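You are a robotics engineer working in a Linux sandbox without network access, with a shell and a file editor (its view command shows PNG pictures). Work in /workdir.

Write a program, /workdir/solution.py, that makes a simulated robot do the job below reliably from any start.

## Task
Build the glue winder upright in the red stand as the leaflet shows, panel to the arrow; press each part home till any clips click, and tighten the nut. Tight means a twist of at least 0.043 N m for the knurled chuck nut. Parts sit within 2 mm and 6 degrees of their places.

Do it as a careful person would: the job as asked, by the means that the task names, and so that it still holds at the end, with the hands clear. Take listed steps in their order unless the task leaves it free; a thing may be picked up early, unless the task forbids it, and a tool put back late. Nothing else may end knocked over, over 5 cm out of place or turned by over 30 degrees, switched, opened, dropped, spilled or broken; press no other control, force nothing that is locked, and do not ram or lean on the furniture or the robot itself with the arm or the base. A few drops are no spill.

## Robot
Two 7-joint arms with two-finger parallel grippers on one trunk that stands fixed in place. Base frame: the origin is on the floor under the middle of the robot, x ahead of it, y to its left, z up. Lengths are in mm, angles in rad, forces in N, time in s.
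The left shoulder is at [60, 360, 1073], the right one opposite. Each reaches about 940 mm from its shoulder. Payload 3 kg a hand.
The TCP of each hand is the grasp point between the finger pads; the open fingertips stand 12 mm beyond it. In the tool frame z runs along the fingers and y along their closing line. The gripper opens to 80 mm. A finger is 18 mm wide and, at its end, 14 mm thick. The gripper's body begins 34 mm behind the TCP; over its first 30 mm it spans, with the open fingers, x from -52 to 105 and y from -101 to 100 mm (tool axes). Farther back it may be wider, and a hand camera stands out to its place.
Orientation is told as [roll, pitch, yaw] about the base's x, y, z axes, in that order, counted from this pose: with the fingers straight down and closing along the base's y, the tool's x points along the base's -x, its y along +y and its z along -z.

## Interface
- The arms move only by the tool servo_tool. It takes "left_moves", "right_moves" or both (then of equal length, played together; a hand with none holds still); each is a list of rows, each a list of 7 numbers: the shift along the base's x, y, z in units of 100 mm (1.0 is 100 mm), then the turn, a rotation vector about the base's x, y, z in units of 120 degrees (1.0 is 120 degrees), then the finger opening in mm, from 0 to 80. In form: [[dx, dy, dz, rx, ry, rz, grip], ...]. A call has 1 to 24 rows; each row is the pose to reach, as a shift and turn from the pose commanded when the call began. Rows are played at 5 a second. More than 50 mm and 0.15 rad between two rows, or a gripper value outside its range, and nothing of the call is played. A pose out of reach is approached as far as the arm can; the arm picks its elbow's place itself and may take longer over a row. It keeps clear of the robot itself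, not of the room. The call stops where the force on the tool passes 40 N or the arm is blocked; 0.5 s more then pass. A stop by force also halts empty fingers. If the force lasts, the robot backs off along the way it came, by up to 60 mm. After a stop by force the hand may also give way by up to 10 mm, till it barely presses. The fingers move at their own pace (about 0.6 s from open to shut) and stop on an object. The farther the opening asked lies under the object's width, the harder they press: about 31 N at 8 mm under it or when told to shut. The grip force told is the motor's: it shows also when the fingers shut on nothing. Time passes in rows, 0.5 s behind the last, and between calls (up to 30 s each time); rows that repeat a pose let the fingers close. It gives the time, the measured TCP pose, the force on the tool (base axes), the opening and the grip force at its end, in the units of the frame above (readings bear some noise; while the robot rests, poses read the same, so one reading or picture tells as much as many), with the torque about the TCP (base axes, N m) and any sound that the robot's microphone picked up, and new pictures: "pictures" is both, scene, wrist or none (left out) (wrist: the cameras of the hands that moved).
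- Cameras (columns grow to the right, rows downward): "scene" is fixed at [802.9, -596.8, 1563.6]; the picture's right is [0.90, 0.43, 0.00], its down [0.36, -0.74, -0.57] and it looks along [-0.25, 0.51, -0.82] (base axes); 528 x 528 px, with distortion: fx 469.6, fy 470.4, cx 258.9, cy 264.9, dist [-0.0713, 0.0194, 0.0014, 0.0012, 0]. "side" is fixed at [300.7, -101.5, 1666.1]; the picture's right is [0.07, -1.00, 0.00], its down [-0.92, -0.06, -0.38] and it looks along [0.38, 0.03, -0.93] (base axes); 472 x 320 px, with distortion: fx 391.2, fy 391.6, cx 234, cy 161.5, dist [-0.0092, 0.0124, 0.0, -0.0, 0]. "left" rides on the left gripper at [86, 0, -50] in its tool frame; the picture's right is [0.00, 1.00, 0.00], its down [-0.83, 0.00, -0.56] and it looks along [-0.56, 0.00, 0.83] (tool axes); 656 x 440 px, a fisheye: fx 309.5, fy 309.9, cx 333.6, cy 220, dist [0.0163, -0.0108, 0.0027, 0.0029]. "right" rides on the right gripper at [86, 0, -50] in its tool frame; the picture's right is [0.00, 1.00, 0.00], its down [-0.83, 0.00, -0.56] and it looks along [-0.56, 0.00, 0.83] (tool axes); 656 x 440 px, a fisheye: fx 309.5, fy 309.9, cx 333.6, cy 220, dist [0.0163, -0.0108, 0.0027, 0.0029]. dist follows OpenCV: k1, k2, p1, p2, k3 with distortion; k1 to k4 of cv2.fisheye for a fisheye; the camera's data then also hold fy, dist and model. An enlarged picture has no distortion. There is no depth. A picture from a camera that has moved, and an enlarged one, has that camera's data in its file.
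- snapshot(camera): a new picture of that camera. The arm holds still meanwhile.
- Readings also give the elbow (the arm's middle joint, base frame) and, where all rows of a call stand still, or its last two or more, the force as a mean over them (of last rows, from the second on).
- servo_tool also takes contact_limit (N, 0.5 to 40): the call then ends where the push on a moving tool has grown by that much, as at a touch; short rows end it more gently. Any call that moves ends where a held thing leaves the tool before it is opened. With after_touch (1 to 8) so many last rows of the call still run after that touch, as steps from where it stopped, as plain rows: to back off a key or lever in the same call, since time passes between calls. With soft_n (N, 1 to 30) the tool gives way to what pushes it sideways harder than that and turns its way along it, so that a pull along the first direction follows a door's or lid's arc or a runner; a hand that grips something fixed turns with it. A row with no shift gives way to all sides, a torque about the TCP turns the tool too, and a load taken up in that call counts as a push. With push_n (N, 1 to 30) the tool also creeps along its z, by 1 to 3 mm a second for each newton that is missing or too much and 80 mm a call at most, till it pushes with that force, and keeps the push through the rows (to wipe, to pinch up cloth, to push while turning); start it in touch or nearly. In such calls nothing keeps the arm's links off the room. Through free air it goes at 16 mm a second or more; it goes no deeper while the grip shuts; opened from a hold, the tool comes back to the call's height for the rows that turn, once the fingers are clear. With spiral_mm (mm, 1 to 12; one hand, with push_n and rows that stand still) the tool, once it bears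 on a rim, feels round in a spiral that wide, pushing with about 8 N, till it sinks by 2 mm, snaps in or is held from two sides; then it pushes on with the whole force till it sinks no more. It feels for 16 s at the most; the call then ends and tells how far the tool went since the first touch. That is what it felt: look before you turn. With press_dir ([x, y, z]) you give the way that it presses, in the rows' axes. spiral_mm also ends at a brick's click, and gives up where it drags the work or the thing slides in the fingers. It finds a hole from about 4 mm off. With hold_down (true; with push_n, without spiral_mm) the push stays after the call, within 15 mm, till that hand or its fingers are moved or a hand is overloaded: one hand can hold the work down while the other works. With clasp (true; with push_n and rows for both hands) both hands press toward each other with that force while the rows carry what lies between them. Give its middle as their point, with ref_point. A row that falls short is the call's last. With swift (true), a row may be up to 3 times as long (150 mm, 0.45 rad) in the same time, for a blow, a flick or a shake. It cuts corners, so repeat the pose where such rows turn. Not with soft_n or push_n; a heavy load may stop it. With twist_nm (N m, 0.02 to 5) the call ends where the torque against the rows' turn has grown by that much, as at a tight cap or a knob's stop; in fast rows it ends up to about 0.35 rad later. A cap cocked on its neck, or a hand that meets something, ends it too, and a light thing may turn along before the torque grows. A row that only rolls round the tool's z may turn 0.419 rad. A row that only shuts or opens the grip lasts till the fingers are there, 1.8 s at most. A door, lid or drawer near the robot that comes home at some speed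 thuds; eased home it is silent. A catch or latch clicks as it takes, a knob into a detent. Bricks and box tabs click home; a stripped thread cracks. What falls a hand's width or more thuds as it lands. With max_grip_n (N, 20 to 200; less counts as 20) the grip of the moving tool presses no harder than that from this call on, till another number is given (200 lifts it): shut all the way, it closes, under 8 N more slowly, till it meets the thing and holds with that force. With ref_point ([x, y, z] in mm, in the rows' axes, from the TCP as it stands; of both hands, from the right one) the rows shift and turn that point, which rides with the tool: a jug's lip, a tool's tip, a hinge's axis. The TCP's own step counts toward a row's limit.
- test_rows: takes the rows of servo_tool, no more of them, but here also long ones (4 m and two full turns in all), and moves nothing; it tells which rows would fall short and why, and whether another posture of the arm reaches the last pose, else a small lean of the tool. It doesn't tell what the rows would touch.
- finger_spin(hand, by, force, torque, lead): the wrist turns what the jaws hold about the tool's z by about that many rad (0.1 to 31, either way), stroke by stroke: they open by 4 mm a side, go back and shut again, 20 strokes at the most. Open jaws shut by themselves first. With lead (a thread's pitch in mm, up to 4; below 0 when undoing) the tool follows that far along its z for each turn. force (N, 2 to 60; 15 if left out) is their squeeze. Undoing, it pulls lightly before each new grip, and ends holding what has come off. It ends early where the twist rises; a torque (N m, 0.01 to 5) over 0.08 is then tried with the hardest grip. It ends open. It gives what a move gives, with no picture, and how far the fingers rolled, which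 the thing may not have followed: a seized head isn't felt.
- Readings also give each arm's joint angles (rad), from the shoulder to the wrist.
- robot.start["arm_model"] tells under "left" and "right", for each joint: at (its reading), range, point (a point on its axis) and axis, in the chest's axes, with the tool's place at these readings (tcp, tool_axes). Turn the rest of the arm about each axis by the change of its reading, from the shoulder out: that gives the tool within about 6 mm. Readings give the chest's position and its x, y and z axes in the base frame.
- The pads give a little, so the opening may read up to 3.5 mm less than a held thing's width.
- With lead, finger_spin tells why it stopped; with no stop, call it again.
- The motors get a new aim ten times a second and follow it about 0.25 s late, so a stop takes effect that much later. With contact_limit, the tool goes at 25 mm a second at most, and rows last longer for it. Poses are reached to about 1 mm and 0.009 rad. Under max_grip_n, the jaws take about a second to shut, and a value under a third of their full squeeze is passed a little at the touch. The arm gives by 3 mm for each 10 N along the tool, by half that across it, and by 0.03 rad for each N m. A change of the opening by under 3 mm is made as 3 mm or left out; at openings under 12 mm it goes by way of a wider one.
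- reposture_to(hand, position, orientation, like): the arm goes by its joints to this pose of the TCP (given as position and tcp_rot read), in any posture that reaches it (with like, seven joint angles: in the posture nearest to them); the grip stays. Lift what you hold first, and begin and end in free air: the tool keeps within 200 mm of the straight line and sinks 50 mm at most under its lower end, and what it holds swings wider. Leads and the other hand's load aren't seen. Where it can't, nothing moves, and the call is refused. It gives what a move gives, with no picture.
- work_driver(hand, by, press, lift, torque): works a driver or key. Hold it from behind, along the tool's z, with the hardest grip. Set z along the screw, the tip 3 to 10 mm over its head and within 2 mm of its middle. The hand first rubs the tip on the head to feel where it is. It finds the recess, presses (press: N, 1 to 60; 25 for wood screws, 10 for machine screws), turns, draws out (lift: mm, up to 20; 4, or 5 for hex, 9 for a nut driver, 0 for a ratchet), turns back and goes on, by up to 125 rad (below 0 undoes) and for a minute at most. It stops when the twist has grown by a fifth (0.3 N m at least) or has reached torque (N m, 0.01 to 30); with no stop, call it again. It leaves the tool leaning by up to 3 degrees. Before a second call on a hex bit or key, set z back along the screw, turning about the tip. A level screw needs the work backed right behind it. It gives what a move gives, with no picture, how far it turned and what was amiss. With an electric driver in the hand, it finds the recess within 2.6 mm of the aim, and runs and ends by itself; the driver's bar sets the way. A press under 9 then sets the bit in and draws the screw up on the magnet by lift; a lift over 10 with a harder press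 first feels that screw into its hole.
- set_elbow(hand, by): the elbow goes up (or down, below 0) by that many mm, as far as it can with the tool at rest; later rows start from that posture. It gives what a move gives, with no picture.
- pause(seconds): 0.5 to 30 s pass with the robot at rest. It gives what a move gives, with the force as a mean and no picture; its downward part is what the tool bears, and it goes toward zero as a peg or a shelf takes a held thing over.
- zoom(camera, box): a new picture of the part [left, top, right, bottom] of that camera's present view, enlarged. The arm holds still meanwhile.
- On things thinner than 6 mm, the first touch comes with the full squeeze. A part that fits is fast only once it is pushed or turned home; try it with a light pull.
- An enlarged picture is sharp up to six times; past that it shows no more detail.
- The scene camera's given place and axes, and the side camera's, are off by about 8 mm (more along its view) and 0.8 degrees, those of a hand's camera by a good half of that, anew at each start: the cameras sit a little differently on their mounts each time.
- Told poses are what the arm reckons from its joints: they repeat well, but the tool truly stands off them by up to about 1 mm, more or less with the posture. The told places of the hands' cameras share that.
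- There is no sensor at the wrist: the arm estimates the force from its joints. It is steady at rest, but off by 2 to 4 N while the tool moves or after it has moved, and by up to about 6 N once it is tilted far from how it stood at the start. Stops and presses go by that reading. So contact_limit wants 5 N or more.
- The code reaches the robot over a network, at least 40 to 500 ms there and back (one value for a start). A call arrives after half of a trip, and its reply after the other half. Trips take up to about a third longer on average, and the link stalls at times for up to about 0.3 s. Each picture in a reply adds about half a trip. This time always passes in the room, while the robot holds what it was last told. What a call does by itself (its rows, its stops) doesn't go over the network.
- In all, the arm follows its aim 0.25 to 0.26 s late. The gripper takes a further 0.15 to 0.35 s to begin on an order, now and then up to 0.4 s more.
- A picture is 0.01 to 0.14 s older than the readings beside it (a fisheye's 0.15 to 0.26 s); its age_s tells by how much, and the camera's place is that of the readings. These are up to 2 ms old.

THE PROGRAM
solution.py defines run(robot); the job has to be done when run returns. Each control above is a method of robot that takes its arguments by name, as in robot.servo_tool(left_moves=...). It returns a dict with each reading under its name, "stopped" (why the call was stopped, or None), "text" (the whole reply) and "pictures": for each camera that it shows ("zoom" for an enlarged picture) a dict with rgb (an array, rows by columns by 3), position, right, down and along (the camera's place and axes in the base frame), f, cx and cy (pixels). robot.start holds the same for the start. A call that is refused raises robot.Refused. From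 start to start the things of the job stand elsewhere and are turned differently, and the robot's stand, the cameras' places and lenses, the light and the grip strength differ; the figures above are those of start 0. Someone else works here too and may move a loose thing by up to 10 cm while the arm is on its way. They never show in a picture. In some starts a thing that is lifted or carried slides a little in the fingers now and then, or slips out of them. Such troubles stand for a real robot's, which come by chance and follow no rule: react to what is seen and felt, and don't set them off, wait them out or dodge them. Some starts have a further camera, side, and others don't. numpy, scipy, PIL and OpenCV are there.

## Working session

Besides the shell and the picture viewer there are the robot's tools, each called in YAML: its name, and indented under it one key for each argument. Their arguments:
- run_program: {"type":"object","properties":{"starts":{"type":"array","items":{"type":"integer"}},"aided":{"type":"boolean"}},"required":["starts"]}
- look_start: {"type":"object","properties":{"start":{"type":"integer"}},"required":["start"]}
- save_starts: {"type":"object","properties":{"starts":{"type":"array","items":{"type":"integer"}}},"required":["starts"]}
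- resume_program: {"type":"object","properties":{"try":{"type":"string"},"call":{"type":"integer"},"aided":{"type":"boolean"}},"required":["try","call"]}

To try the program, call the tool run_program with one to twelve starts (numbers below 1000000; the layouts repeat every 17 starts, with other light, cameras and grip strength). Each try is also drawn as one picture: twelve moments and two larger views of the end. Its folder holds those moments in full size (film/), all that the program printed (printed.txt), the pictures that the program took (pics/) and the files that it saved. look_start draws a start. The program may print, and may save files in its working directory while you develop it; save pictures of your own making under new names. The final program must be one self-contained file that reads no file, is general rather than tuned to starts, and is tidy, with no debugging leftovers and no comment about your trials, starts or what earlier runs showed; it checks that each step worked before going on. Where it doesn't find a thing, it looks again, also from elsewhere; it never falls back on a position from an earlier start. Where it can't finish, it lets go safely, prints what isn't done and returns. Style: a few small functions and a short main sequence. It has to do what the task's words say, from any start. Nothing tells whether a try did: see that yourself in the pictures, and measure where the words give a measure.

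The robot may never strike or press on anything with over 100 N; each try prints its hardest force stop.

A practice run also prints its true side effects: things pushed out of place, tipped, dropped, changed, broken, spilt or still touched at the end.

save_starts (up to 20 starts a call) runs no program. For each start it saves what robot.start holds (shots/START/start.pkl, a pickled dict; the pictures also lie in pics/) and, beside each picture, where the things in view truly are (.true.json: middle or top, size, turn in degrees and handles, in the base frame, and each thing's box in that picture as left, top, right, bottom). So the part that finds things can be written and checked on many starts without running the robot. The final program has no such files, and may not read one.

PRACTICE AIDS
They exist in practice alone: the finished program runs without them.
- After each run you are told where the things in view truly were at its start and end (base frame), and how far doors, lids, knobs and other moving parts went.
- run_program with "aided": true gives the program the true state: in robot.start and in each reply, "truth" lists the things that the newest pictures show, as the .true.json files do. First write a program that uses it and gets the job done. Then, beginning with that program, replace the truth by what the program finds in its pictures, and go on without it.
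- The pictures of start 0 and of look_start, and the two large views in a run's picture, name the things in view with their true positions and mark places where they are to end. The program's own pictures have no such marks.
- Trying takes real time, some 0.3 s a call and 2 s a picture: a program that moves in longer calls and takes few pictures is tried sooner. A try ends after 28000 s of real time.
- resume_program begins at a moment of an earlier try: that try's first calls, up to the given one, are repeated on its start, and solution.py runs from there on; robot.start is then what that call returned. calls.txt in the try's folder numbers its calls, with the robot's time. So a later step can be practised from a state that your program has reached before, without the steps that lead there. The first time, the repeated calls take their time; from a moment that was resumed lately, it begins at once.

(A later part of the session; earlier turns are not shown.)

```bash
cd /workdir; cat src/d_vision.py
```

```text
# ---------------------------------------------------------------- seeing

SLANTS = 8


def colour_maps(rgb):
    """For each colour, how well each pixel agrees with it, from 0 to 1."""
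    hue, saturation, brightness = cv2.split(cv2.cvtColor(np.clip(rgb / 255, 0, 1), cv2.COLOR_RGB2HSV))
    channels = ((hue + 30) % 360 - 30, 8), (saturation, 0.12), (brightness, 0.08)
    return [np.prod([np.clip(1 + np.minimum(values - low, high - values) / soft, 0, 1)
                     for (values, soft), (low, high) in zip(channels, ranges)], axis=0) for ranges in COLOURS.values()]


def edge_maps(image):
    """For each slant, how clearly an edge of that slant passes by each pixel, from 0 to 1."""
    right, down = cv2.Sobel(image, -1, 1, 0) / 8, cv2.Sobel(image, -1, 0, 1) / 8
    slants = np.arange(SLANTS, dtype=np.float32) * np.pi / SLANTS
    slopes = np.array([np.linalg.norm(right * np.cos(a) + down * np.sin(a), axis=2) for a in slants])
    edges = np.maximum(slopes - 1.5 * np.roll(slopes, SLANTS // 2, axis=0) - 0.004, 0) / (slopes + 0.03)
    return [cv2.GaussianBlur(each, (0, 0), 0.8) for each in edges]


class View:
    """An enlarged picture, the camera's pose on what carries it, and the things that may stand in its way."""

    def __init__(self, picture, carrier, mount, screens=()):
        self.focal, self.centre = picture["f"], np.array([picture["cx"], picture["cy"]])
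        self.carrier, self.mount, self.screens = carrier, Thing(None, mount), list(screens)
        self.image = cv2.GaussianBlur(np.log(picture["rgb"].astype(np.float32) + 25), (0, 0), 1.0)
        self.maps = {}

    @property
    def camera(self):
        return self.carrier @ self.mount.pose

    @property
    def eye(self):
        return self.camera[:3, 3]

    def pixels(self, points):
        local = apply(inverse(self.camera), points)
        return local[..., :2] / np.maximum(local[..., 2:], 1) * self.focal + self.centre

    def point_at(self, pixel, height):
        ray = self.camera[:3, :3] @ np.r_[(pixel - self.centre) / self.focal, 1]
        return self.eye + ray * (height - self.eye[2]) / min(ray[2], -0.05)

    def scale(self, point):
        """Pixels per mm at this point."""
        return self.focal / max((point - self.eye) @ self.camera[:3, 2], 1)

    def shows(self, points, thing=None):
        """Which of these points (of the thing) lie in the picture with nothing in their way."""
        pixels = self.pixels(points)
        shown = np.all((pixels > 4) & (pixels < np.array(self.image.shape[1::-1]) - 5), axis=1)
        for screen in self.screens:
            if thing is None or screen.shape is not thing.shape:
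                shown[shown] = ~screen.hides(self.eye, points[shown])
        return shown

    def edges(self, thing):
        """The numbers of the thing's edge points that show, and how much each counts."""
        chosen, weights = thing.shape.edges_from(apply(inverse(thing.pose), self.eye))
        shown = self.shows(apply(thing.pose, thing.shape.points[chosen]), thing)
        return chosen[shown], weights[shown]

    def trace(self, thing, chosen):
        """These edge points in the room and in the picture, and the way across each edge in the picture."""
        points = apply(thing.pose, thing.shape.points[chosen])
        pixels = self.pixels(points)
        along = self.pixels(points + 0.01 * thing.shape.tangents[chosen] @ thing.pose[:3, :3].T) - pixels
        return points, pixels, unit(along[:, ::-1] * (1, -1))

    def nearest_edges(self, pixels, across, width):
        """How many pixels across from each place the picture has its best edge, and how sure that is (0 to 1)."""
        steps = np.arange(-int(3 * width) - 3, int(3 * width) + 4)
        lines = pixels[:, None] + steps[None, :, None] * across[:, None]
        beside = across[:, None, ::-1] * (2, -2)
        profile = sum(cv2.remap(self.image, (lines + k * beside).astype(np.float32), None, cv2.INTER_LINEAR,
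                                borderMode=cv2.BORDER_REPLICATE) for k in (-1, 0, 1)) / 3
        slope = np.linalg.norm(profile[:, 2:] - profile[:, :-2], axis=2)
        before, here, after = slope[:, :-2], slope[:, 1:-1], slope[:, 2:]
        offsets = steps[2:-2] + np.clip((before - after) / np.minimum(2 * (before - 2 * here + after), -1e-9), -0.5, 0.5)
        peaks = (here >= before) & (here > after) & (here > 0.02)
        sure = peaks * here / (here + 0.08) * np.exp(-(offsets / width) ** 2 / 2)
        return offsets[np.arange(len(pixels)), sure.argmax(axis=1)], sure.max(axis=1)

    def evidence(self, grain):
        """The edge and colour maps of the picture, shrunk by about this many pixels to one, and the exact factor."""
        shrink = min(1.0, 1.5 ** -np.round(np.log(grain) / np.log(1.5)))
        if shrink not in self.maps:
            small = cv2.resize(self.image, None, fx=shrink, fy=shrink, interpolation=cv2.INTER_AREA)
            self.maps[shrink] = (np.array(edge_maps(small) + colour_maps(np.exp(small) - 25)) * 255).astype(np.uint8)
        return self.maps[shrink], shrink

    def colour_dots(self, thing, chosen):
        """The pixels, maps and weights of those of these dots that show; each colour counts about the same."""
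        points = apply(thing.pose, thing.shape.dots[chosen])
        shown = self.shows(points, thing)
        colours = thing.shape.dot_colours[chosen][shown]
        weights = 1 / (np.bincount(colours, minlength=1)[colours] + 3)
        return self.pixels(points[shown]), SLANTS + colours, weights / max(weights.sum(), 1e-9)

    def rgb_at(self, pixels):
        return np.exp(self.image[tuple(np.round(pixels[:, ::-1]).astype(int).T)]) - 25

    def colour_share(self, thing):
        """How well the picture has the thing's colours where they belong, from 0 to 1."""
        pixels, layers, weights = self.colour_dots(thing, thing.shape.dots_from(apply(inverse(thing.pose), self.eye)))
        if not len(pixels):
            return 0.0
        return np.array(colour_maps(self.rgb_at(pixels)[None]))[layers - SLANTS, 0, np.arange(len(pixels))] @ weights

    def whites(self, thing):
        """The colours in which the thing's white dots show."""
        pixels, layers, _ = self.colour_dots(thing, thing.shape.dots_from(apply(inverse(thing.pose), self.eye)))
        return self.rgb_at(pixels[layers == SLANTS + list(COLOURS).index("white")])

    def match(self, thing, reach, grain=0.35):
        """How well the thing fits the picture at best when shifted by up to reach (mm), and that shift in pixels."""
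        chosen, counts, dots = thing.shape.sketch_from(apply(inverse(thing.pose), self.eye))
        points, pixels, across = self.trace(thing, chosen)
        shown = self.shows(points, thing)
        if shown.sum() < 6:
            return 0.0, np.zeros(2)
        slants = np.round(np.arctan2(across[:, 1], across[:, 0]) / np.pi * SLANTS).astype(int) % SLANTS
        dot_pixels, dot_layers, dot_weights = self.colour_dots(thing, dots)
        scale = self.scale(thing.middle)
        maps, shrink = self.evidence(grain * scale)
        span = int(reach * scale * shrink) + 1
        cells = np.round((np.r_[pixels[shown], dot_pixels] + 0.5) * shrink - 0.5).astype(int)[:, ::-1]
        low, high = cells.min(axis=0) - span, cells.max(axis=0) + span + 1
        piece = np.pad(maps[:, max(low[0], 0):high[0], max(low[1], 0):high[1]],
                       [(0, 0), *np.maximum(np.c_[-low, high - maps.shape[1:]], 0)])
        windows = np.lib.stride_tricks.sliding_window_view(piece, (2 * span + 1, 2 * span + 1), axis=(1, 2))
        windows = windows[(np.r_[slants[shown], dot_layers], *(cells - low - span).T)]
        edges = np.einsum("n,nij->ij", (counts[shown] / counts[shown].sum()).astype(np.float32), windows[:shown.sum()])
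        colours = np.einsum("n,nij->ij", dot_weights.astype(np.float32), windows[shown.sum():])
        scores = edges / 255 * (0.3 + 0.7 * colours / 255) * np.sqrt(counts[shown].sum() / counts.sum())
        best = np.unravel_index(scores.argmax(), scores.shape)
        return scores[best], (np.array(best[::-1]) - span) / shrink


def slack(frame, shifts, degrees):
    """How far a pose may be off, along and about the axes of a frame."""
    return frame, np.r_[np.broadcast_to(shifts, 3), np.radians(np.broadcast_to(degrees, 3))]


def levers(frame, points, ways):
    """How far points move along these ways for each shift and turn of the frame."""
    return np.c_[ways @ frame[:3, :3], np.cross(points - frame[:3, 3], ways) @ frame[:3, :3]]


def fit(sights, loose, reaches=(), widths=(0.5, 0.4, 0.3, 0.2, 0.15, 0.1, 0.1)):
    """Moves the loose things and camera mounts till the edges of each (view, thing) lie on those of the picture.

    First each thing is matched as a whole within the reaches, then edge by edge within the widths.
    Gives for each sight the share of its edges that was found, or nan where it hardly shows."""
    columns = {item: slice(6 * i, 6 * i + 6) for i, item in enumerate(loose)}
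    stiffness = np.concatenate([spread for _, spread in loose.values()]) ** -2.0
    moved = np.zeros(len(stiffness))
    for round_, width in enumerate((*reaches, *widths), -len(reaches)):
        if round_ in (-len(reaches), 0, 4):
            edges = [view.edges(thing) for view, thing in sights]
        normal, pull, shares = np.diag(stiffness), -stiffness * moved, np.full(len(sights), np.nan)
        for i, ((view, thing), (chosen, weights)) in enumerate(zip(sights, edges)):
            if len(chosen) < 6:
                continue
            points, pixels, across = view.trace(thing, chosen)
            scale = view.scale(points.mean(axis=0))
            if round_ < 0:
                score, offset = view.match(thing, width, max(min(width / 8, 0.35), width / 25))
                reach, offsets, sure = 1.5 * scale, across @ offset, np.full(len(chosen), score ** 2)
            else:
                reach = max(width * scale, 0.7)
                offsets, sure = view.nearest_edges(pixels, across, reach)
            ways = np.c_[across, -np.sum(across * (pixels - view.centre), axis=1) / view.focal] @ view.camera[:3, :3].T
            slopes = np.zeros((len(chosen), len(moved)))
            if thing in loose:
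                slopes[:, columns[thing]] = levers(loose[thing][0], points, ways)
            if view.mount in loose:
                slopes[:, columns[view.mount]] = -levers(view.carrier @ loose[view.mount][0], points, ways)
            weighted = slopes.T * sure * weights * (scale / (2 * reach)) ** 2
            normal, pull = normal + weighted @ slopes, pull + weighted @ offsets / scale
            shares[i] = sure @ weights / weights.sum()
        step = np.linalg.solve(normal, pull)
        moved += step
        for item, (frame, _) in loose.items():
            item.pose = frame @ nudge(step[columns[item]]) @ inverse(frame) @ item.pose
    return shares


def lock_on(sights, loose, reach):
    """A fit from that far off. It is made twice, as it may first catch on the edges next to the right ones."""
    fit(sights, loose, (reach, 2.5), (0.5, 0.4, 0.3))
    return fit(sights, loose, (1.2,), (0.25, 0.2, 0.15, 0.1, 0.1))


def showing(thing, views, shares):
    """How well the thing shows by its edges and its colours in those of the views that have it, from 0 to 1."""
    scores = [share * view.colour_share(thing) for share, view in zip(shares, views) if np.isfinite(share)]
    return np.sum(scores) / max(len(scores), 1)


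def best_of(views, thing, changes, play, degrees, reach):
    """Locks the thing on to the views. If it shows badly, it is also tried after each change of its pose."""
    best, at = 0.0, thing.pose
    for change in (np.eye(4), *changes):
        trial = Thing(thing.shape, at @ about(thing.shape.dots.mean(axis=0), change))
        shares = lock_on([(view, trial) for view in views], {trial: slack(pose(trial.middle), play, degrees)}, reach)
        score = showing(trial, views, shares)
        if score > 1.1 * best:
            best, thing.pose = score, trial.pose
        if best > 0.45:
            return


def swing_on(views, thing, pivot):
    """Leans the thing about the pivot till it fits the first view, then along that one's sight till it fits the second."""
    sight_line = views[0].eye - pivot
    for view in views:
        axis = unit(sight_line * (1, 1, 0) if view is views[0] else np.cross(sight_line, thing.pose[:3, 2]))
        trials = [Thing(thing.shape, about(pivot, turn(axis, degrees)) @ thing.pose)
                  for degrees in sorted(np.arange(-15, 15.1, 0.5), key=abs)]
        thing.pose = max(trials, key=lambda trial: view.match(trial, 1.2, 0.25)[0]).pose
    fit([(view, thing) for view in views], {thing: slack(pose(pivot), (1, 1, 0.05), 0.3)}, (1.2,), (0.2, 0.15))
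```

```bash
cd /workdir; cat src/j_hands.py
```

```text
# ---------------------------------------------------------------- taking and putting down

def over(room, arm, tool, opening, margin):
    """The tool's pose, raised till the hand and its load are that far from everything."""
    boxes, dots = hand_boxes(opening, arm.load), room.dots()
    for _ in range(150):
        if min(gap(boxes, tool, dots), lowest(boxes, tool) - room.table - 5) >= margin:
            break
        tool = shift(z=2) @ tool
    return tool


def settled(part, at):
    """The pose with a small tilt taken out, and with its x level if the part is round and doesn't stand."""
    if not part.sides and abs(at[2, 2]) < 0.99:
        at = at @ turn(Z, np.degrees(np.arctan2(at[2, 0], -at[2, 1])))
    tilt = np.cross(at[:3, :3] @ nearest_rest(at)[2, :3], Z)
    return about(apply(at, part.shape.middle), nudge(np.r_[0, 0, 0, tilt])) @ at if np.linalg.norm(tilt) < 0.09 else at


def measure(room, move):
    """Fits the part's pose to two close views from over it, and tells whether it is there."""
    arm, part, opening = move.arm, move.grasp.part, move.grasp.opening
    thing = room.things[part.name]
    room.park(room.other(arm))
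    hover = over(room, arm, move.tool, opening, 12)
    swings = [about(thing.middle, turn(Z, degrees)) @ hover for degrees in (50, -50, 30, -30)]
    firsts = sorted(swings[:2], key=lambda tool: angle(tool, arm.tool)) + swings[2:] + [shift(z=50) @ hover]
    if not any(room.try_move(arm, over(room, arm, tool, opening, 12), opening) for tool in firsts):
        room.move(arm, shift(z=30) @ hover, opening)
    views = [room.look(arm, thing.middle, part.shape.radius + 12, room.screens())]
    room.move(arm, hover, opening)
    views.append(room.look(arm, thing.middle, part.shape.radius + 12, room.screens()))
    best_of(views, thing, [turn(axis, 180) for axis in (X, Y, Z)], 4, (4, 4, 6), 6)
    thing.pose = settled(part, thing.pose)
    shares = fit([(view, thing) for view in views], {thing: slack(pose(thing.middle), 1, (0.01, 0.01, 2))},
                 (1.2,), (0.25, 0.2, 0.15, 0.1))
    return np.mean(np.nan_to_num(shares) * [view.colour_share(thing) for view in views]) > 0.2


def rise(room, arm, margin=15):
    """Goes straight up till the hand and its load are clear."""
    arm.go(path(arm.aim, over(room, arm, arm.aim, arm.width, margin), speed=8))


def grip(room, move):
    """Takes hold of the part."""
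    arm, grasp, name = move.arm, move.grasp, move.grasp.part.name
    hover = over(room, arm, move.tool, grasp.opening, 10)
    room.tried.append(move.tool)
    room.move(arm, hover, grasp.opening, rest=0)
    if not arm.home_in(move.tool):
        raise Trouble(f"something is in the way of the {arm.side} hand")
    load = inverse(arm.tool) @ move.tool @ move.load
    arm.set_grip(0, rest=2, max_grip_n=20 if grasp.part.top < 3 else 200)
    note('  width',arm.width,'of %.1f'%grasp.width,arm.reply[arm.side+'_finger_force'])
    if not arm.has_hold(grasp):
        raise Trouble(f"the fingers didn't get the {name}")
    thing = room.things.pop(name)
    arm.load = Thing(thing.shape, centred(thing.shape, pose(load[:3, 3], move.load[:3, :3])))
    arm.grasp, arm.taken_from, arm.clicked = grasp, thing.pose, False


def let_go(room, arm):
    """Opens the fingers and draws them back. Gives the part that they held."""
    thing = room.things[arm.grasp.part.name] = arm.held()
    arm.load = None
    arm.set_grip(arm.grasp.opening, rest=2)
    rise(room, arm, 8)
    return thing


def put_down(room, arm, goal):
    tool = goal @ inverse(arm.load.pose)
    room.move(arm, over(room, arm, tool, arm.width, 12), rest=1)
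    arm.home_in(tool)
    thing = let_go(room, arm)
    if abs(goal[2, 2] - ALL_BUT_LYING[0][2, 2]) < 0.01:
        thing.pose = at_rest(room, arm.grasp.part, thing.pose)


def take(room, part, plan=Planner.next_move, depth=0):
    """Takes the part by the move that the plan gives, once nothing is in the way and a close look bears it out."""
    looks = []
    for _ in range(9):
        if part.name not in room.things and not find(room, part):
            raise Trouble(f"the {part.name} is nowhere to be seen")
        move = plan(Planner(room, part, looks))
        note(part.name,*((move.arm.side,label(move.grasp),'last' if move.last else 'stopover %s'%six(move.goal),move.blockers) if move else ('NO WAY',six(room.things[part.name].pose))))
        if not move:
            room.lose(part.name)
            raise Trouble(f"there is no way to bring the {part.name} to its place")
        if move.blockers and depth < 2:
            needed = np.r_[apply(move.tool, HAND_CORNERS), room.things[part.name].dots]
            persist(room, put_aside, PARTS[move.blockers[0]], needed, depth + 1, tries=2)
        elif move.blockers:
            break
        elif looks and looks[-1].arm is move.arm and (len(looks) > 1 or angle(looks[-1].tool, move.tool) < 40):
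            grip(room, move)
            rise(room, move.arm)
            return move
        elif measure(room, move):
            looks.append(move)
        else:
            room.lose(part.name)
            looks = []
    raise Trouble(f"the {part.name} can't be taken")


def put_aside(room, part, away_from, depth=0):
    move = take(room, part, lambda planner: planner.move_aside(away_from), depth)
    put_down(room, move.arm, move.goal)


def clear_round_stand(room):
    """Puts those parts aside which no hand would get at once the build has grown as far as their turn."""
    future, stand = copy.copy(room), room.things["stand"]
    future.things, future.built = dict(room.things), list(room.built)
    for part in PARTS.values():
        if part.name in room.things and np.linalg.norm(room.things[part.name].middle - stand.middle) < 130:
            future.things[part.name] = room.things[part.name]
            planner = Planner(future, part)
            planner.spare = SPARE_AT_LEAST
            if not any(planner.reaches(hold.arm, hold.tool) for hold in planner.holds_at(planner.at, SQUARE)):
                put_aside(room, part, apply(stand.pose, outline(0, 140)))
        future.things[part.name] = Thing(part.shape, future.things[part.base].pose @ shift(z=part.seat))
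        future.built.append(part.name)


def fetch(room, part):
    """Takes the part in a way that lets it go into the build; turns it or hands it on by putting it down."""
    for _ in range(5):
        move = take(room, part)
        if move.last:
            return move
        put_down(room, move.arm, move.goal)
    raise Trouble(f"the {part.name} can't be brought into a fit position")
```

```bash
cd /workdir; cat src/c_models.py src/c_parts.py src/d_wsearch.py
```

```text
# ---------------------------------------------------------------- the kit and the gripper

def slab(z, wide, near, far):
    return outline(z, wide, far - near, 0) + (0, (near + far) / 2, 0)


def block(low, high, colour="steel"):
    size, foot = np.subtract(high, low), np.add(high, low)[:2] / 2
    return solid(colour, (0, 0), (0, *size[:2], 0), (size[2], *size[:2], 0), (size[2], 0), at=shift(*foot, low[2]))


def post(x, y, width, height):
    return solid("any", (0, width), (height, width), (height, 0), at=shift(x, y))


def at_pins(*profile):
    return [solid(*profile, at=shift(x=x)) for x in (-10.6, 10.6)]


def housing_shape():
    tube, bore, front = (32, 26, 4), (28.8, 22.8, 2.5), shift(y=-13) @ turn(X, 90)
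    ribs = [item for z in np.arange(5.1, 21, 3) for item in ((z - 0.3, *tube), "any", (z + 0.3, *tube), "grey")]
    return Shape(solid("grey", (0, *bore), (0, *tube), *ribs, (90, *tube), (90, *bore), "any", (0, *bore)),
                 patch("black", [(-10, 25), (10, 25), (10, 84), (-10, 84)], front),
                 *[patch("blue", outline(0, 10), front @ shift(y=z, z=0.3)) for z in (33, 74)], dots=900)


STAND = Shape(
    solid("red", (0, 70, 70, 6.1), (12.45, 70, 70, 6.1), (13.25, 68.4, 68.4, 5.3), (13.25, 44.6, 38.6, 10.1),
          (19.25, 44.6, 38.6, 10.1), (19.25, 32.45, 26.45, 4), (13.3, 32.45, 26.45, 4), (13.3, 0)),
    patch("white", [(-26, -22.1), (-19, -32.2), (-12, -22.1)], shift(z=13.25)), dots=900)

SHAPES = {
    "tail piece": Shape(solid(
        "black", (0, 0), (0, 32, 26, 4), (6.1, 32, 26, 4), (7.1, 30, 24, 3), (7.1, 28.4, 22.4, 2.7),
        (13.1, 28.4, 22.4, 2.7), (13.1, 25.9, 19.9, 1.5), (7.1, 25.9, 19.9, 1.5), (7.1, 0))),
    "contact board": Shape(solid(
        "blue", (0, 0), (0, 24.95, 19.15, 0.6), (2.3, 24.95, 19.15, 0.6), (2.3, 8.8), "steel", (3, 5.3), (3.2, 0))),
    "cell sleeve": Shape(
        solid("white", (0, 17), (0, 25, 18.75, 0), (27.1, 25, 18.75, 0), (27.1, 17), "any", (0, 17)),
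        *at_pins("white", (27.1, 2.45), (40.4, 2.45), (41.8, 1), (41.8, 0))),
    "cell": Shape(solid(
        "green", (0, 0), (0, 16.45), (27.75, 16.45), "red", (32.3, 16.45), (32.3, 6), "steel", (33.8, 6), (33.8, 0))),
    "control board": Shape(
        solid("green", (0, 0), (0, 26.6, 19.4, 0.7), (2.45, 26.6, 19.4, 0.7), (2.45, 8, 8, 0),
              "black", (2.75, 8, 8, 0), (2.75, 0)),
        *at_pins("green", (2.45, 3), (0, 3))),
    "motor mount": Shape(
        solid("orange", (0, 0), (0, 26.4, 19.25, 1.15), (13.9, 26.4, 19.25, 1.15), (13.9, 16, 12.5, 1),
              (5, 16, 12.5, 1), (5, 0)),
        *at_pins("orange", (13.9, 3.05), (0, 3.05))),
    "motor": Shape(solid(
        "black", (0, 0), (0, 15.45, 12.05, 3.5), (2.5, 15.45, 12.05, 3.5), "steel", (20.35, 15.45, 12.05, 3.5),
        (20.85, 14.45, 11.05, 3), (20.85, 4), "gold", (22.85, 4), (22.85, 0))),
    "gearbox": Shape(solid(
        "gold", (0, 0), (0, 18.4, 14.9, 2.7), (18.35, 18.4, 14.9, 2.7), (18.35, 3),
        "steel", (42.3, 3), (43.4, 1.6), (43.4, 0))),
    "bearing": Shape(solid(
        "steel", (0, 4.8), (0, 12.7), (5.2, 12.7), (5.2, 10.05), "blue", (5.2, 6.55), "steel", (5.2, 4.8), (0, 4.8))),
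    "housing": housing_shape(),
    "nose piece": Shape(solid(
        "black", (0, 4.4), (0, 28.3, 22.25, 3), (5.85, 28.3, 22.25, 3), (5.85, 32, 26, 4), (9.9, 32, 26, 4),
        (10.9, 30, 24, 3), (10.9, 10.3), "steel", (10.9, 4.4), "black", (0, 4.4))),
    "chuck body": Shape(solid(
        "gold", (0, 5), (0, 12.65), (10, 12.65), (10, 9.1), (18.7, 9.1), (18.7, 5.5), (0, 5))),
    "collet": Shape(solid(
        "steel", (0, 0), (0, 4.9), (9.45, 4.9), "copper", (9.45, 6.3), (13.15, 6.3), (13.15, 3.85), (11, 2.2), (11, 0))),
    "rod": Shape(solid("steel", (0, 0), (0, 1.86), (89.7, 1.86), (94.2, 1.45), (94.2, 0))),
    "nut": Shape(solid("blue", (0, 9), (0, 15.95), (15.6, 15.95), (15.6, 5.6), (14.6, 3), (0, 9))),
}

FINGER = Shape(
    solid("black", slab(-4.9, 0, 5, 5), slab(-4.9, 17.1, 0, 9.45), slab(10.45, 17.1, 0, 9.45), slab(12.5, 10.65, 0, 9.45),
          slab(12.5, 0, 5, 5)),
    solid("white", slab(-4.9, 17.1, 9.45, 14.4), slab(10.45, 17.1, 9.45, 14.2), slab(12.5, 10.65, 9.45, 14.2),
          slab(12.5, 0, 12, 12)),
    solid("white", slab(-37.2, 19.7, 17.8, 28.4), slab(-22.05, 21, 17.4, 25.1), slab(-4.9, 17.1, 8.15, 15.65)),
    solid("white", slab(-37.2, 19.7, 11.5, 17.8), slab(-23.2, 21, 11.5, 17.4), slab(-22.05, 20.3, 12.7, 17.4),
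          slab(-22.05, 0, 15, 15)), spacing=0.7)
FINGERS_WHITE = np.array([0.88, 1, 1.07])  # as a camera without a colour cast shows it
PAD = np.array([[-8.7, 0, -4.7], [-8.7, 0, 10.3], [-5.8, 0, 12.55], [5.8, 0, 12.55], [8.7, 0, 10.3], [8.7, 0, -4.7]])
HAND = np.array([[(-21, -102, -100), (21, 102, -34)], [(-53, -20, -78), (-20, 20, -41)], [(70, -14, -84), (97, 14, -46)],
                 [(97, -14, -78), (108, 14, -55)], [(20, -9, -100), (80, 9, -66)], [(-46, -46, -150), (46, 46, -100)]], float)
PALM = Shape(*[block(*box) for box in HAND[:2]], spacing=50)

ROD_IN_HOLDER = Shape(solid("grey", (0, 13), (24, 13), (24, 3)), solid("any", (24, 1.86), (94.2, 1.86), (94.2, 0)))
BOLTS = Shape(block((-11, -53, 0), (11, 53, 3)), *[post(0, y, 9, 7) for y in (-44.5, 44.5)], dots=500)
BOARD = Shape(solid("any", (0, 140, 260, 6), (5, 140, 260, 6), (5, 0)), spacing=4)
POSTS = {"left board": Shape(post(35, -98, 12, 12.5), post(-35, 30, 12, 12.5), dots=150),
         "right board": Shape(post(-35, -97, 10, 12.5), post(35, -97, 16, 10), post(35, -38, 17, 12), post(-35, 97, 13, 29))}
LEAFLET = Shape(solid("any", (-2, 0), (-2, 420, 326, 0), (0, 420, 326, 0), (0, 0), at=turn(X, 54) @ shift(y=163)),
                patch("white", [(-210, 0), (210, 0), (210, 10), (-210, 10)], turn(X, 54)), spacing=8, dots=2500)
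NEXT_KIT = Shape(block((270, 6, 0), (372, 98, 5)), block((288, 30, 5), (352, 78, 24)), block((420, 22, 0), (560, 85, 35)),
                 solid("any", slab(0, 440, 168, 400), slab(270, 440, 364, 400), at=shift(x=488)), spacing=100, dots=4000)

UPRIGHT, UPSIDE_DOWN, ON_FRONT, ON_BACK, ON_SIDE = np.eye(4), turn(X, 180), turn(X, 90), turn(X, -90), turn(Y, 90)
CLIPS = 27.0  # the hardest push on a part with clips; it slips in the fingers beyond that


@dataclass(eq=False)
class Part:
    """What the leaflet tells of a part. Heights on it count from its bottom, those in the build from the stand's foot."""
    name: str
    colour: str  # by which it is sought
    seat: float  # the height of its bottom over that of its last gate
    gates: dict  # the parts that guide it on its way down, each with the height on it where that begins
    tips: tuple  # the heights on it at which the fingertips may end, the best first
    top: float  # the height up to which the pads can hold it
    sides: tuple = ()  # the turns of a hand that closes along its y at which it fits the fingers; none if it is round
    press: float = 4.0
    slides: float = 0.0  # how far it may be left to slide home, where the fingers can't follow it
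    lean: float = 5.0  # how many degrees it may lean at its seat
    rests: tuple = (UPRIGHT,)  # how it is likely to lie
    mark: float = None  # the height up to which it catches the eye, if not all of it does

    @property
    def shape(self):
        return SHAPES[self.name]

    @property
    def base(self):
        return list(self.gates)[-1]

    @property
    def travel(self):
        """How far it goes down from the mouth of its last gate."""
        return self.gates[self.base] - self.seat

    @property
    def drops(self):
        """Whether it has to be let go before it is in its gate."""
        return self.slides > self.travel

    @property
    def has_clips(self):
        return self.press == CLIPS

    def width(self, side, tips):
        """How wide it is between the pads of a hand that is turned by side and reaches down to that height."""
        corners = self.shape.triangles.reshape(-1, 3)
        return 2 * np.max(corners[corners[:, 2] > tips] @ turn(Z, side)[:3, 1])

    def stances(self, rests):
        """These rests, each with the yaws in which to look for it."""
        count = int(np.clip(self.shape.radius, 12, 30))
        return [(rest, 180 * i / count) for rest in rests
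                for i in range(2 * count if abs(rest[2, 2]) < 0.5 else count if self.sides else 1)]

    def guises(self, tumbled):
        """How it may show, each a shape with its stances and how likely that is."""
        others = [rest for rest in (UPRIGHT, UPSIDE_DOWN, ON_FRONT, *((ON_BACK, ON_SIDE) if self.sides else ()))
                  if tumbled and not any(rest is likely for likely in self.rests)]
        return [(ROD_IN_HOLDER if self.name == "rod" else self.shape, self.stances(self.rests), 1.0),
                *[(self.shape, self.stances([rest]), 0.9) for rest in others]]


ACROSS_Y, EITHER_WAY = (0, 180), (0, 180, 90, 270)
PARTS = {part.name: part for part in [
    Part("tail piece", "black", 14.1, {"stand": 19.25}, (8.6, 0), 13.1, EITHER_WAY, 8),
    Part("contact board", "blue", 7.1, {"tail piece": 13.1}, (-0.3,), 2.3, ACROSS_Y, slides=7),
    Part("cell sleeve", "white", 9.5, {"tail piece": 13.1}, (12, 19, 5), 27.1, EITHER_WAY, CLIPS, rests=(ON_FRONT,)),
    Part("cell", "green", 0.8, {"cell sleeve": 27.1}, (28.5, 8), 32.3, rests=(UPRIGHT, ON_FRONT)),
    Part("control board", "green", 34.55, {"cell sleeve": 41.8}, (-2.5, 0), 2.45, ACROSS_Y),
    Part("motor mount", "orange", 37.95, {"cell sleeve": 41.8}, (2, 9), 13.9, EITHER_WAY, CLIPS),
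    Part("motor", "steel", 5.1, {"motor mount": 13.9}, (10.5, 15), 20.4, EITHER_WAY, 6),
    Part("gearbox", "gold", 15.5, {"motor": 22.85}, (3, 14), 18.3, EITHER_WAY, 6),
    Part("bearing", "blue", 18.4, {"gearbox": 43.4}, (0.8,), 5.2),
    Part("housing", "grey", 7.1, {"gearbox": 18.35, "motor mount": 13.9, "tail piece": 13.1}, (64, 40, 10), 90,
         EITHER_WAY, CLIPS, rests=(ON_FRONT, ON_BACK), mark=24),
    Part("nose piece", "black", 84.4, {"gearbox": 43.4, "housing": 90}, (6.6,), 10.4, EITHER_WAY, CLIPS),
    Part("chuck body", "gold", 35.6, {"gearbox": 43.4}, (0.8,), 10, press=CLIPS, rests=(ON_FRONT,)),
    Part("collet", "copper", 9.7, {"chuck body": 18.7}, (10.2, 5), 13.1, slides=5.5, lean=7),
    Part("rod", "steel", 0.4, {"collet": 13.15}, (66, 40), 94, press=5, lean=15),
    Part("nut", "blue", 13.3, {"rod": 78.5, "chuck body": 18.7}, (3, 9), 15.6),
]}
ON_THE_SHAFT = ("motor", "gearbox", "bearing", "nose piece")


# ---------------------------------------------------------------- finding things

def resting(shape, rest, yaw, at):
    """The shape with its weight over the point and its lowest spot at that height."""
    dots = apply(turn(Z, yaw) @ rest, shape.dots)
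    return Thing(shape, shift(*(at - np.r_[dots[:, :2].mean(axis=0), dots[:, 2].min()])) @ turn(Z, yaw) @ rest)


def turned(thing, degrees):
    """The thing, turned about the vertical through its middle."""
    return Thing(thing.shape, about(thing.middle, turn(Z, degrees)) @ thing.pose)


def likely_places(view, size, colour, height):
    """Points at this height where the picture has the colour and edges that run in more than one direction."""
    scale = view.scale(view.point_at(np.array(view.image.shape[1::-1]) / 2, height))
    maps, shrink = view.evidence(0.7 * scale)
    blurred = np.array([cv2.GaussianBlur(np.float32(each) / 255, (0, 0), size * scale * shrink)
                        for each in (*maps[:SLANTS], maps[SLANTS + list(COLOURS).index(colour)])])
    heat = np.minimum(blurred[:SLANTS // 2], blurred[SLANTS // 2:SLANTS]).mean(axis=0) * np.minimum(blurred[-1] * 8, 1)
    peaks = np.argwhere((heat == cv2.dilate(heat, np.ones((9, 9)))) & (heat > 0.006))
    places = np.reshape([view.point_at((peak[::-1] + 0.5) / shrink, height)
                         for peak in peaks[np.argsort(-heat[tuple(peaks.T)])]], (-1, 3))
    return places[view.shows(places)]


def best_match(view, things, reach, grain):
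    """That of the things which fits the view best when shifted level by up to reach, so shifted, with its score."""
    (score, offset), thing = max(((view.match(thing, reach, grain), thing) for thing in things), key=lambda pair: pair[0][0])
    place = view.point_at(view.pixels(thing.middle) + offset, thing.middle[2])
    return score, Thing(thing.shape, pose(place - thing.middle) @ thing.pose)


def confirm(thing, views, play=(3, 3, 8), lean=6):
    """Fits the thing to all views that show it, the first one first, and tells how well it shows in them."""
    def loose():
        return {thing: slack(pose(thing.middle), play, (lean, lean, 6))}

    fit([(views[0], thing)], loose(), widths=(1.2, 0.8, 0.6, 0.4))
    views = [view for view in views if view.shows(thing.dots[::5], thing).mean() > 0.6]
    if not views:
        return 0.0
    cameras = {view.mount: slack(view.mount.pose, 0.5, 0.05) for view in views}
    shares = fit([(view, thing) for view in views], {**loose(), **cameras}, (np.max(play), 2))
    for mount, (was, _) in cameras.items():
        mount.pose = was
    return np.mean(np.nan_to_num(shares) * [view.colour_share(thing) for view in views]) * (1 if len(views) > 1 else 0.8)


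def search(views, shape, colour, stances, height, allowed=lambda point: True, effort=1, mark=None):
    """The likeliest poses of the shape in these views, for some (rest, yaw), each with its score and the best first.

    The mark is the height up to which it catches the eye, if not all of it does."""
    things, matches, found = [resting(shape, rest, yaw, height * Z) for rest, yaw in stances], [], []
    striking = shape.dots if mark is None else shape.dots[shape.dots[:, 2] < mark]
    spots = [apply(thing.pose, striking.mean(axis=0)) for thing in things]
    size = np.linalg.norm(apply(things[-1].pose, striking)[:, :2].std(axis=0))
    for view in views:
        places = filter(allowed, likely_places(view, np.clip(size / 2, 3, 9), colour, height))
        for place in itertools.islice(places, effort * max(3, 20 // len(stances))):
            there = [Thing(shape, pose(view.point_at(view.pixels(place), spot[2]) - spot) @ thing.pose)
                     for spot, thing in zip(spots, things)]
            matches.append((*best_match(view, there, 4 + size, max(size / 20, 0.6)), view))
    for score, thing, view in sorted(matches, key=lambda match: -match[0])[:6 * effort]:
        if score > 0.15 and not any(good > 0.35 and np.linalg.norm(thing.middle - other.middle) < 12 for good, other in found):
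            found.append((confirm(thing, [view] + [other for other in views if other is not view]), thing))
    return sorted(found, key=lambda pair: -pair[0])
```

```bash
cd /workdir; cat src/k_build.py src/l_nut.py
```

```text
# ---------------------------------------------------------------- building

WELL_SEEN = 0.26


def watch(room, arm, point):
    """Brings the other arm's camera to where it sees the point past this arm's hand and fingers."""
    def cost(off, azimuth, elevation, away):
        ray = point + np.arange(-away, 0, 8)[:, None] * apply(turn(Z, azimuth) @ turn(Y, elevation), X)
        return (abs(off - 45) / 15 + away / 150 + abs(elevation - 24) / 10 + abs((azimuth - facing + 180) % 360 - 180) / 60
                + max(15 - gap(HAND, arm.tool, ray), 0) / 3)

    other, closing = room.other(arm), heading(arm.tool[:3, 1])
    facing = heading(point - other.chain.points[0])
    options = [(off, azimuth, elevation, away)
               for off in (45, 35, 55, 25, 65) for azimuth in closing + np.array([off, -off, 180 + off, 180 - off])
               for elevation in (24, 32, 40) for away in (250, 320, 400, 480, 600)]
    stations = [option[1:] for option in sorted(options, key=lambda option: cost(*option))]
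    if not room.go_to_see(other, point, stations):
        room.refold_for(other, other.home)
        if not room.go_to_see(other, point, stations):
            raise Trouble(f"the {other.side} arm finds no place from which to watch the build")


def sight(room, arm, thing, point, radius=38, play=2.0, pivot=None):
    """Fits the thing and the build to a view of the point by each camera. Tells how well the thing shows."""
    built = [each for name, each in room.things.items() if name in room.built and each is not thing]
    views = [room.look(each, point, radius, [thing, *room.screens()]) for each in (arm, room.other(arm))]
    eye = views[0].eye
    cameras = {view.mount: slack(view.mount.pose, 1.5, spread) for view, spread in zip(views, (0.001, 0.05))}
    lock_on([(view, each) for view in views for each in built], cameras, 4)
    if pivot is None:
        leans = [turn(axis, degrees / max(thing.shape.radius, 15)) for degrees in (150, -150, 300, -300) for axis in (X, Y)]
        best_of(views, thing, leans, play, 3, 2.5 * play)
    else:
        swing_on(views, thing, pivot)
    loose = {each: slack(pose(each.middle), 0.15, 0.3) for each in built[1:]}
    shares = fit([(view, each) for each in (thing, *built) for view in views],
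                 {**loose, **cameras, thing: slack(pose(thing.middle), np.divide(play, 2), 1.5)}, widths=(0.25, 0.2, 0.15, 0.1, 0.1))
    shown = showing(thing, views, shares)
    for each in (thing, *built):
        each.pose = pose(eye - views[0].eye) @ each.pose
    return shown


def sight_in_build(room, arm, part, thing):
    """As sight, for a part that is in the build. The rod sinks to the bottom by itself, but may lean any way."""
    if part.name == "rod":
        foot = apply(room.things["chuck body"].pose, (PARTS["collet"].seat + part.seat) * Z)
        thing.pose = pose(foot) @ turn(Z, heading(thing.pose[:3, 0]))
        return sight(room, arm, thing, foot + 36 * Z, 52, (1, 1, 0.05), pivot=foot + 9 * Z)
    return sight(room, arm, thing, apply(thing.pose, min(part.shape.middle[2], 20) * Z))


def check_load(room, arm):
    """Finds by both cameras how the part truly sits in the fingers."""
    held = arm.held()
    for play in (2, 4):
        shown = sight(room, arm, held, held.pose[:3, 3], play=play)
        if shown > WELL_SEEN:
            break
    if shown < WELL_SEEN / 2:
        raise Trouble(f"the {arm.grasp.part.name} doesn't show between the fingers")
    arm.load.pose = inverse(arm.tool) @ held.pose


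def in_line(room, part, gate, height, now):
    """The pose in which the part is in line with the gate and that far over it, and is turned the least from now."""
    at = room.things[gate].pose @ shift(z=part.gates[gate] + height)
    spin = heading((inverse(at) @ now)[:3, 0])
    return at @ turn(Z, 180 * round(spin / 180) if part.sides else spin)


def tool_in_line(room, arm, gate, height):
    return in_line(room, arm.grasp.part, gate, height, arm.held().pose) @ inverse(arm.load.pose)


def height_over(room, arm, gate):
    """How high the held part's bottom is over the mouth of the gate."""
    return (inverse(room.things[gate].pose) @ arm.held().pose)[2, 3] - arm.grasp.part.gates[gate]


def steer(room, arm, gate, heights, aside=(0, 0), **options):
    """Takes the held part through these heights over the gate, in line with it. Tells whether nothing stopped it."""
    aims = [shift(*aside, (arm.tool - arm.aim)[2, 3]) @ arm.aim_for(tool_in_line(room, arm, gate, each)) for each in heights]
    return not arm.play([*path(arm.aim, aims[0], speed=6), *aims[1:]], rest=1, **options)


def descend(room, arm, gate, height):
    """Lowers the held part, in line with the gate, to that height over it. Tells whether nothing stopped it."""
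    now = height_over(room, arm, gate)
    return now < height + 1.5 or steer(room, arm, gate, np.linspace(now, height, int((now - height) / 4) + 2), contact_limit=12)


def enter(room, arm, gate):
    """Lowers the held part into the gate; where it lands on the rim, lifts it and tries again a little aside."""
    for tries in range(18):
        free = descend(room, arm, gate, 3)
        if tries % 3 == 0:
            check_load(room, arm)
        if free:
            steer(room, arm, gate, (3, 1.5, 0, -1.5, -3), apply(turn(Z, 137.5 * tries), 0.2 * np.sqrt(tries) * X)[:2])
        note('  peck',gate,six(inverse(room.things[gate].pose)@arm.held().pose),'h %.2f'%height_over(room, arm, gate),arm.force)
        if height_over(room, arm, gate) < -1.5:
            return
        arm.go([shift(z=3) @ arm.aim, shift(z=6) @ arm.aim], rest=1)
    raise Trouble(f"the {arm.grasp.part.name} doesn't go into the {gate}")


def press(arm, force, depth):
    """Pushes straight down till clips click, the force is reached or the hand has sunk that far, and eases off.

    The arm bends outward under the load, so its aim is drawn back to keep the hand in place."""
    free, start, lag = arm.force, arm.tool[:3, 3], (arm.tool - arm.aim)[:3, 3]
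    inward = unit((arm.chain.points[0] - start) * (1, 1, 0))
    for _ in range(25):
        push, gone = arm.force - free, arm.tool[:3, 3] - start
        if arm.clicked and push[2] > 12 or push[2] > force or -gone[2] > depth:
            break
        down = np.clip((force - push[2]) / 2.5, 1.2, 2.5)
        aside = (0.2 * down * inward + 0.15 * push) * (push[2] > 2.5) - 0.7 * gone
        if arm.play([shift(*aside[:2], -down) @ arm.aim], rest=1):
            return
        note('   press gone',arm.tool[:3,3]-start,'lag',(arm.tool-arm.aim)[:3,3],arm.force-free,arm.width,'%.1f'%angle(arm.tool,arm.aim))
    arm.play(path(arm.aim, pose(arm.tool[:3, 3] - lag, arm.aim[:3, :3]), speed=3))


def hold_over(room, move):
    """Brings the part over the build, and the other hand's camera to where it can watch."""
    arm, part = move.arm, move.grasp.part
    goal = in_line(room, part, list(part.gates)[0], 8, move.goal)
    room.move(arm, over(room, arm, goal @ inverse(arm.load.pose), arm.width, 7))
    watch(room, arm, goal[:3, 3])
    check_load(room, arm)


def push_in(room, arm):
    """Takes the held part through its gates and presses it home."""
    part = arm.grasp.part
    for gate in part.gates:
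        if height_over(room, arm, gate) > 60:
            room.park(room.other(arm))
            descend(room, arm, gate, 6)
            watch(room, arm, arm.held().pose[:3, 3])
        enter(room, arm, gate)
    descend(room, arm, part.base, 4 - part.travel)
    note('   press from %.2f'%(height_over(room, arm, part.base)+part.travel))
    press(arm, part.press, height_over(room, arm, part.base) + part.travel + 5)
    let_go(room, arm)


def drop_in(room, arm):
    """Lets the held part slide into a pocket that is too narrow for the fingers, from just over its rim."""
    part = arm.grasp.part
    descend(room, arm, part.base, 3)
    check_load(room, arm)
    tool = tool_in_line(room, arm, part.base, 0)
    rim = room.things[part.base].pose[2, 3] + part.gates[part.base]
    arm.home_in(shift(z=max(rim + 0.2 - lowest(arm.grasp.boxes, tool), 0)) @ tool, within=0.25)
    thing = let_go(room, arm)
    thing.pose = in_line(room, part, part.base, -part.travel, thing.pose)


def press_on_top(room, arm, part, force):
    """Presses on the part with the fingertips, or with one of them if it lies in a pocket. Gives the arm that did it."""
    corners, thing = part.shape.triangles.reshape(-1, 3), room.things[part.name]
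    opening = 40 if part.drops else 7 if part.name in ON_THE_SHAFT else 0
    crown = corners[np.hypot(*corners[:, :2].T) > 3.6 * (part.name in ON_THE_SHAFT), 2].max() + FINGER.high[2]
    at = pose(apply(thing.pose, crown * Z), room.things["stand"].pose[:3, :3])
    tools = [at @ turn(Z, side) @ DOWNWARD @ shift(y=27 * part.drops) for side in ((0, 180) if part.drops else (90, 270))]
    options = [(each.effort(tool) + (each is not arm), each, tool) for each in room.arms for tool in tools
               if gap(HAND, tool, room.dots()) > 3 and each.chain.reach(tool) is not None]
    if not options:
        raise Trouble(f"no hand gets over the {part.name}")
    _, arm, tool = min(options, key=lambda option: option[0])
    room.move(arm, over(room, arm, tool, opening, 8), opening, rest=1)
    arm.home_in(shift(z=2 + 2 * part.drops) @ tool)
    arm.clicked = False
    press(arm, force, 12)
    thing.pose[2, 3] += min((arm.tool - tool)[2, 3], 0)
    rise(room, arm, 8)
    return arm


def misfit(room, arm, part):
    """How far a part in the build is aside of its seat and over it, and how it leans. None if it doesn't show."""
    thing = room.things[part.name]
    was, shown = thing.pose, sight_in_build(room, arm, part, thing)
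    if shown < WELL_SEEN:
        thing.pose = was
    at = inverse(room.things[part.base].pose @ shift(z=part.seat)) @ thing.pose
    note('SEATED',part.name,six(at),'%.2f'%shown,'CLICKED' if arm.clicked else '')
    return (np.hypot(*apply(at, 6 * Z)[:2]), at[2, 3], np.degrees(np.arccos(min(at[2, 2], 1)))) if shown > WELL_SEEN / 2 else None


def make_sure(room, arm, part):
    """Tells whether the part is home. If it stands too high, or its clips haven't clicked, it is pressed again."""
    clicked = False
    for presses in range(3):
        clicked |= arm.clicked and part.has_clips
        aside, high, lean = misfit(room, arm, part) or (np.inf, 0, 0)
        if aside < 2 and high < (1, 1.5, 2)[presses] and lean < part.lean and (clicked or not part.has_clips or presses):
            return True
        if aside > 4 or high > 12 or presses == 2:
            break
        arm = press_on_top(room, arm, part, max(1.15 * part.press, 8))
        watch(room, arm, room.things[part.name].middle)
    return clicked


def add_to_build(room, part):
    """Notes the part as built. Its pose is turned to agree with the stand's as far as its shape allows."""
    thing = room.things[part.name]
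    spin = heading((inverse(room.things["stand"].pose) @ thing.pose)[:3, 0])
    thing.pose = thing.pose @ turn(Z, -180 * round(spin / 180) if part.sides else -spin)
    room.built.append(part.name)
    room.tried.clear()


# ---------------------------------------------------------------- the nut and the rod

PITCH, THREAD = 0.75, 1080  # mm a turn, and degrees from the thread's start to its end
DRAWN_BACK = shift(z=-45)


def picture_upright(room, *names):
    """Takes these parts to stand straight up in their seats, wherever they leaned last."""
    for part in map(PARTS.get, names):
        room.things[part.name].pose = pose(apply(room.things[part.base].pose, part.seat * Z))


def holds_in_place(room, part):
    """The ways to take hold of a part in the build that are within reach, the cheapest first."""
    planner = Planner(room, part)
    for planner.spare in (SPARE_AT_EASE, SPARE_AT_LEAST):
        holds = [*itertools.islice((hold for hold in planner.holds_at(planner.at, SQUARE) if all(
            planner.reaches(hold.arm, tool, shift(z=25)) for tool in (hold.tool, hold.tool @ DRAWN_BACK))), 12)]
        if holds:
            return holds
    raise Trouble(f"no hand gets at the {part.name}")


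class Spanner:
    """A hand that turns the nut stroke by stroke, with a grip too light to strip the thread."""

    def __init__(self, room, hold, joints, turned=0.0):
        nut = room.things["nut"].pose
        self.arm, self.opening, self.point, self.tool = hold.arm, hold.grasp.opening + 1, nut[:3, 3], nut @ inverse(hold.load)
        self.now, self.turned, self.lag = 0.0, turned, np.zeros(3)
        back, ahead = (self.free_arc(room, joints, way) for way in (1, -1))
        self.length = min(back + ahead, 120)
        self.first = (back - ahead + self.length) / 2

    def free_arc(self, room, joints, way):
        """How many degrees the hand can go round the nut, one way."""
        dots = room.dots(without=room.built)
        for degrees in range(0, 127, 7):
            there = about(self.point, turn(Z, way * (degrees + 7))) @ self.tool
            joints = self.arm.chain.solve(there, joints, 0.15)
            if joints is None or min(room.links_leeway(self.arm, joints, dots), room.arms_leeway(self.arm, joints).min(),
                                     gap(HAND, there, dots) - 10) < 0:
                break
        return degrees

    def at(self, degrees, push=0.0):
        """The aim for the hand at that angle round the nut, which it follows down the thread."""
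        down = push + PITCH * min(self.turned, THREAD) / 360
        return pose(-self.lag - down * Z) @ about(self.point, turn(Z, degrees)) @ self.tool

    def swing(self, to, push=0.0):
        self.arm.go([self.at(each, push) for each in np.linspace(self.now, to, int(abs(to - self.now) / 7.6) + 2)[1:]], rest=1)
        self.now = to

    def stroke(self):
        """Turns the nut on from a new grip. Tells whether it is fast: then its corners slip past the pads and part them."""
        self.swing(self.first)
        self.lag = (self.arm.tool - self.arm.aim)[:3, 3]
        self.arm.go([self.at(self.first)], 0, rest=2, max_grip_n=20)
        widths, steps = [self.arm.width], 1 if self.turned + self.length < THREAD - 60 else int(np.ceil(self.length / 15))
        for to in self.first - self.length * np.arange(1, steps + 1) / steps:
            self.turned += self.now - to
            self.swing(to, push=1)
            widths.append(self.arm.width)
            note('   turned %.0f'%self.turned,widths,(self.arm.tool-self.arm.aim)[:3,3]-self.lag,self.arm.force)
            slipped = np.ptp(widths[1:]) > 0.6
            if slipped:
                break
        self.arm.set_grip(self.opening)
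        return slipped

    def run_down(self):
        """Goes on till the nut has proved fast in two grips running, and tells whether it has."""
        slips = 0
        while slips < 2 and self.turned < 1.6 * THREAD and self.length > 25:
            slips = slips + 1 if self.stroke() else 0
        return slips == 2


def tighten(room):
    """Comes at the nut from the side, past the rod, turns it till it is fast, and checks that it has gone all the way down."""
    part = PARTS["nut"]
    picture_upright(room, "collet", "rod", "nut")
    hold = max(holds_in_place(room, part), key=lambda hold: Spanner(room, hold, hold.arm.chain.reach(hold.tool)).length)
    arm, opening = hold.arm, hold.grasp.opening + 1
    room.move(arm, over(room, arm, hold.tool @ DRAWN_BACK, opening, 8), opening)
    watch(room, arm, room.things["nut"].middle)
    high = (misfit(room, arm, part) or (0, 0, 0))[1]
    room.park(room.other(arm))
    picture_upright(room, "nut")
    arm.go(path(arm.aim, room.things["nut"].pose @ inverse(hold.load), speed=6), contact_limit=10)
    spanner = Spanner(room, hold, arm.joints, turned=np.clip(-high / PITCH * 360, 0, THREAD) * (high < -0.8))
    note('  spanner',arm.side,label(hold.grasp),spanner.first,spanner.length,spanner.turned)
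    fast = spanner.run_down()
    spanner.swing(0)
    arm.go(path(arm.aim, arm.aim @ DRAWN_BACK, speed=8))
    room.things["nut"].pose[2, 3] -= PITCH * THREAD / 360
    watch(room, arm, room.things["nut"].middle)
    if not fast or (misfit(room, arm, part) or (0, 0, 0))[1] > -1.4:
        raise Trouble("the nut isn't tight")


def stand_rod(room):
    """The rod has play in the collet: takes it by its top, sets it upright and lets go, till it stays so."""
    part = PARTS["rod"]
    picture_upright(room, "collet", "rod")
    hold = holds_in_place(room, part)[0]
    arm = hold.arm
    room.move(arm, over(room, arm, hold.tool, hold.grasp.opening, 10), hold.grasp.opening)
    watch(room, arm, room.things["rod"].middle)
    for _ in range(5):
        rod = room.things["rod"]
        if sight_in_build(room, arm, part, rod) < WELL_SEEN:
            raise Trouble("the rod doesn't show")
        note('  rod stands',six(rod.pose))
        if rod.pose[2, 2] > np.cos(np.radians(2)):
            return
        grip(room, replace(hold, tool=rod.pose @ inverse(hold.load)))
        held = arm.held()
        if sight_in_build(room, arm, part, held) > WELL_SEEN:
            arm.load.pose = inverse(arm.tool) @ held.pose
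        arm.home_in(tool_in_line(room, arm, part.base, height_over(room, arm, part.base)), within=0.3)
        let_go(room, arm)
    raise Trouble("the rod doesn't stay upright")
```

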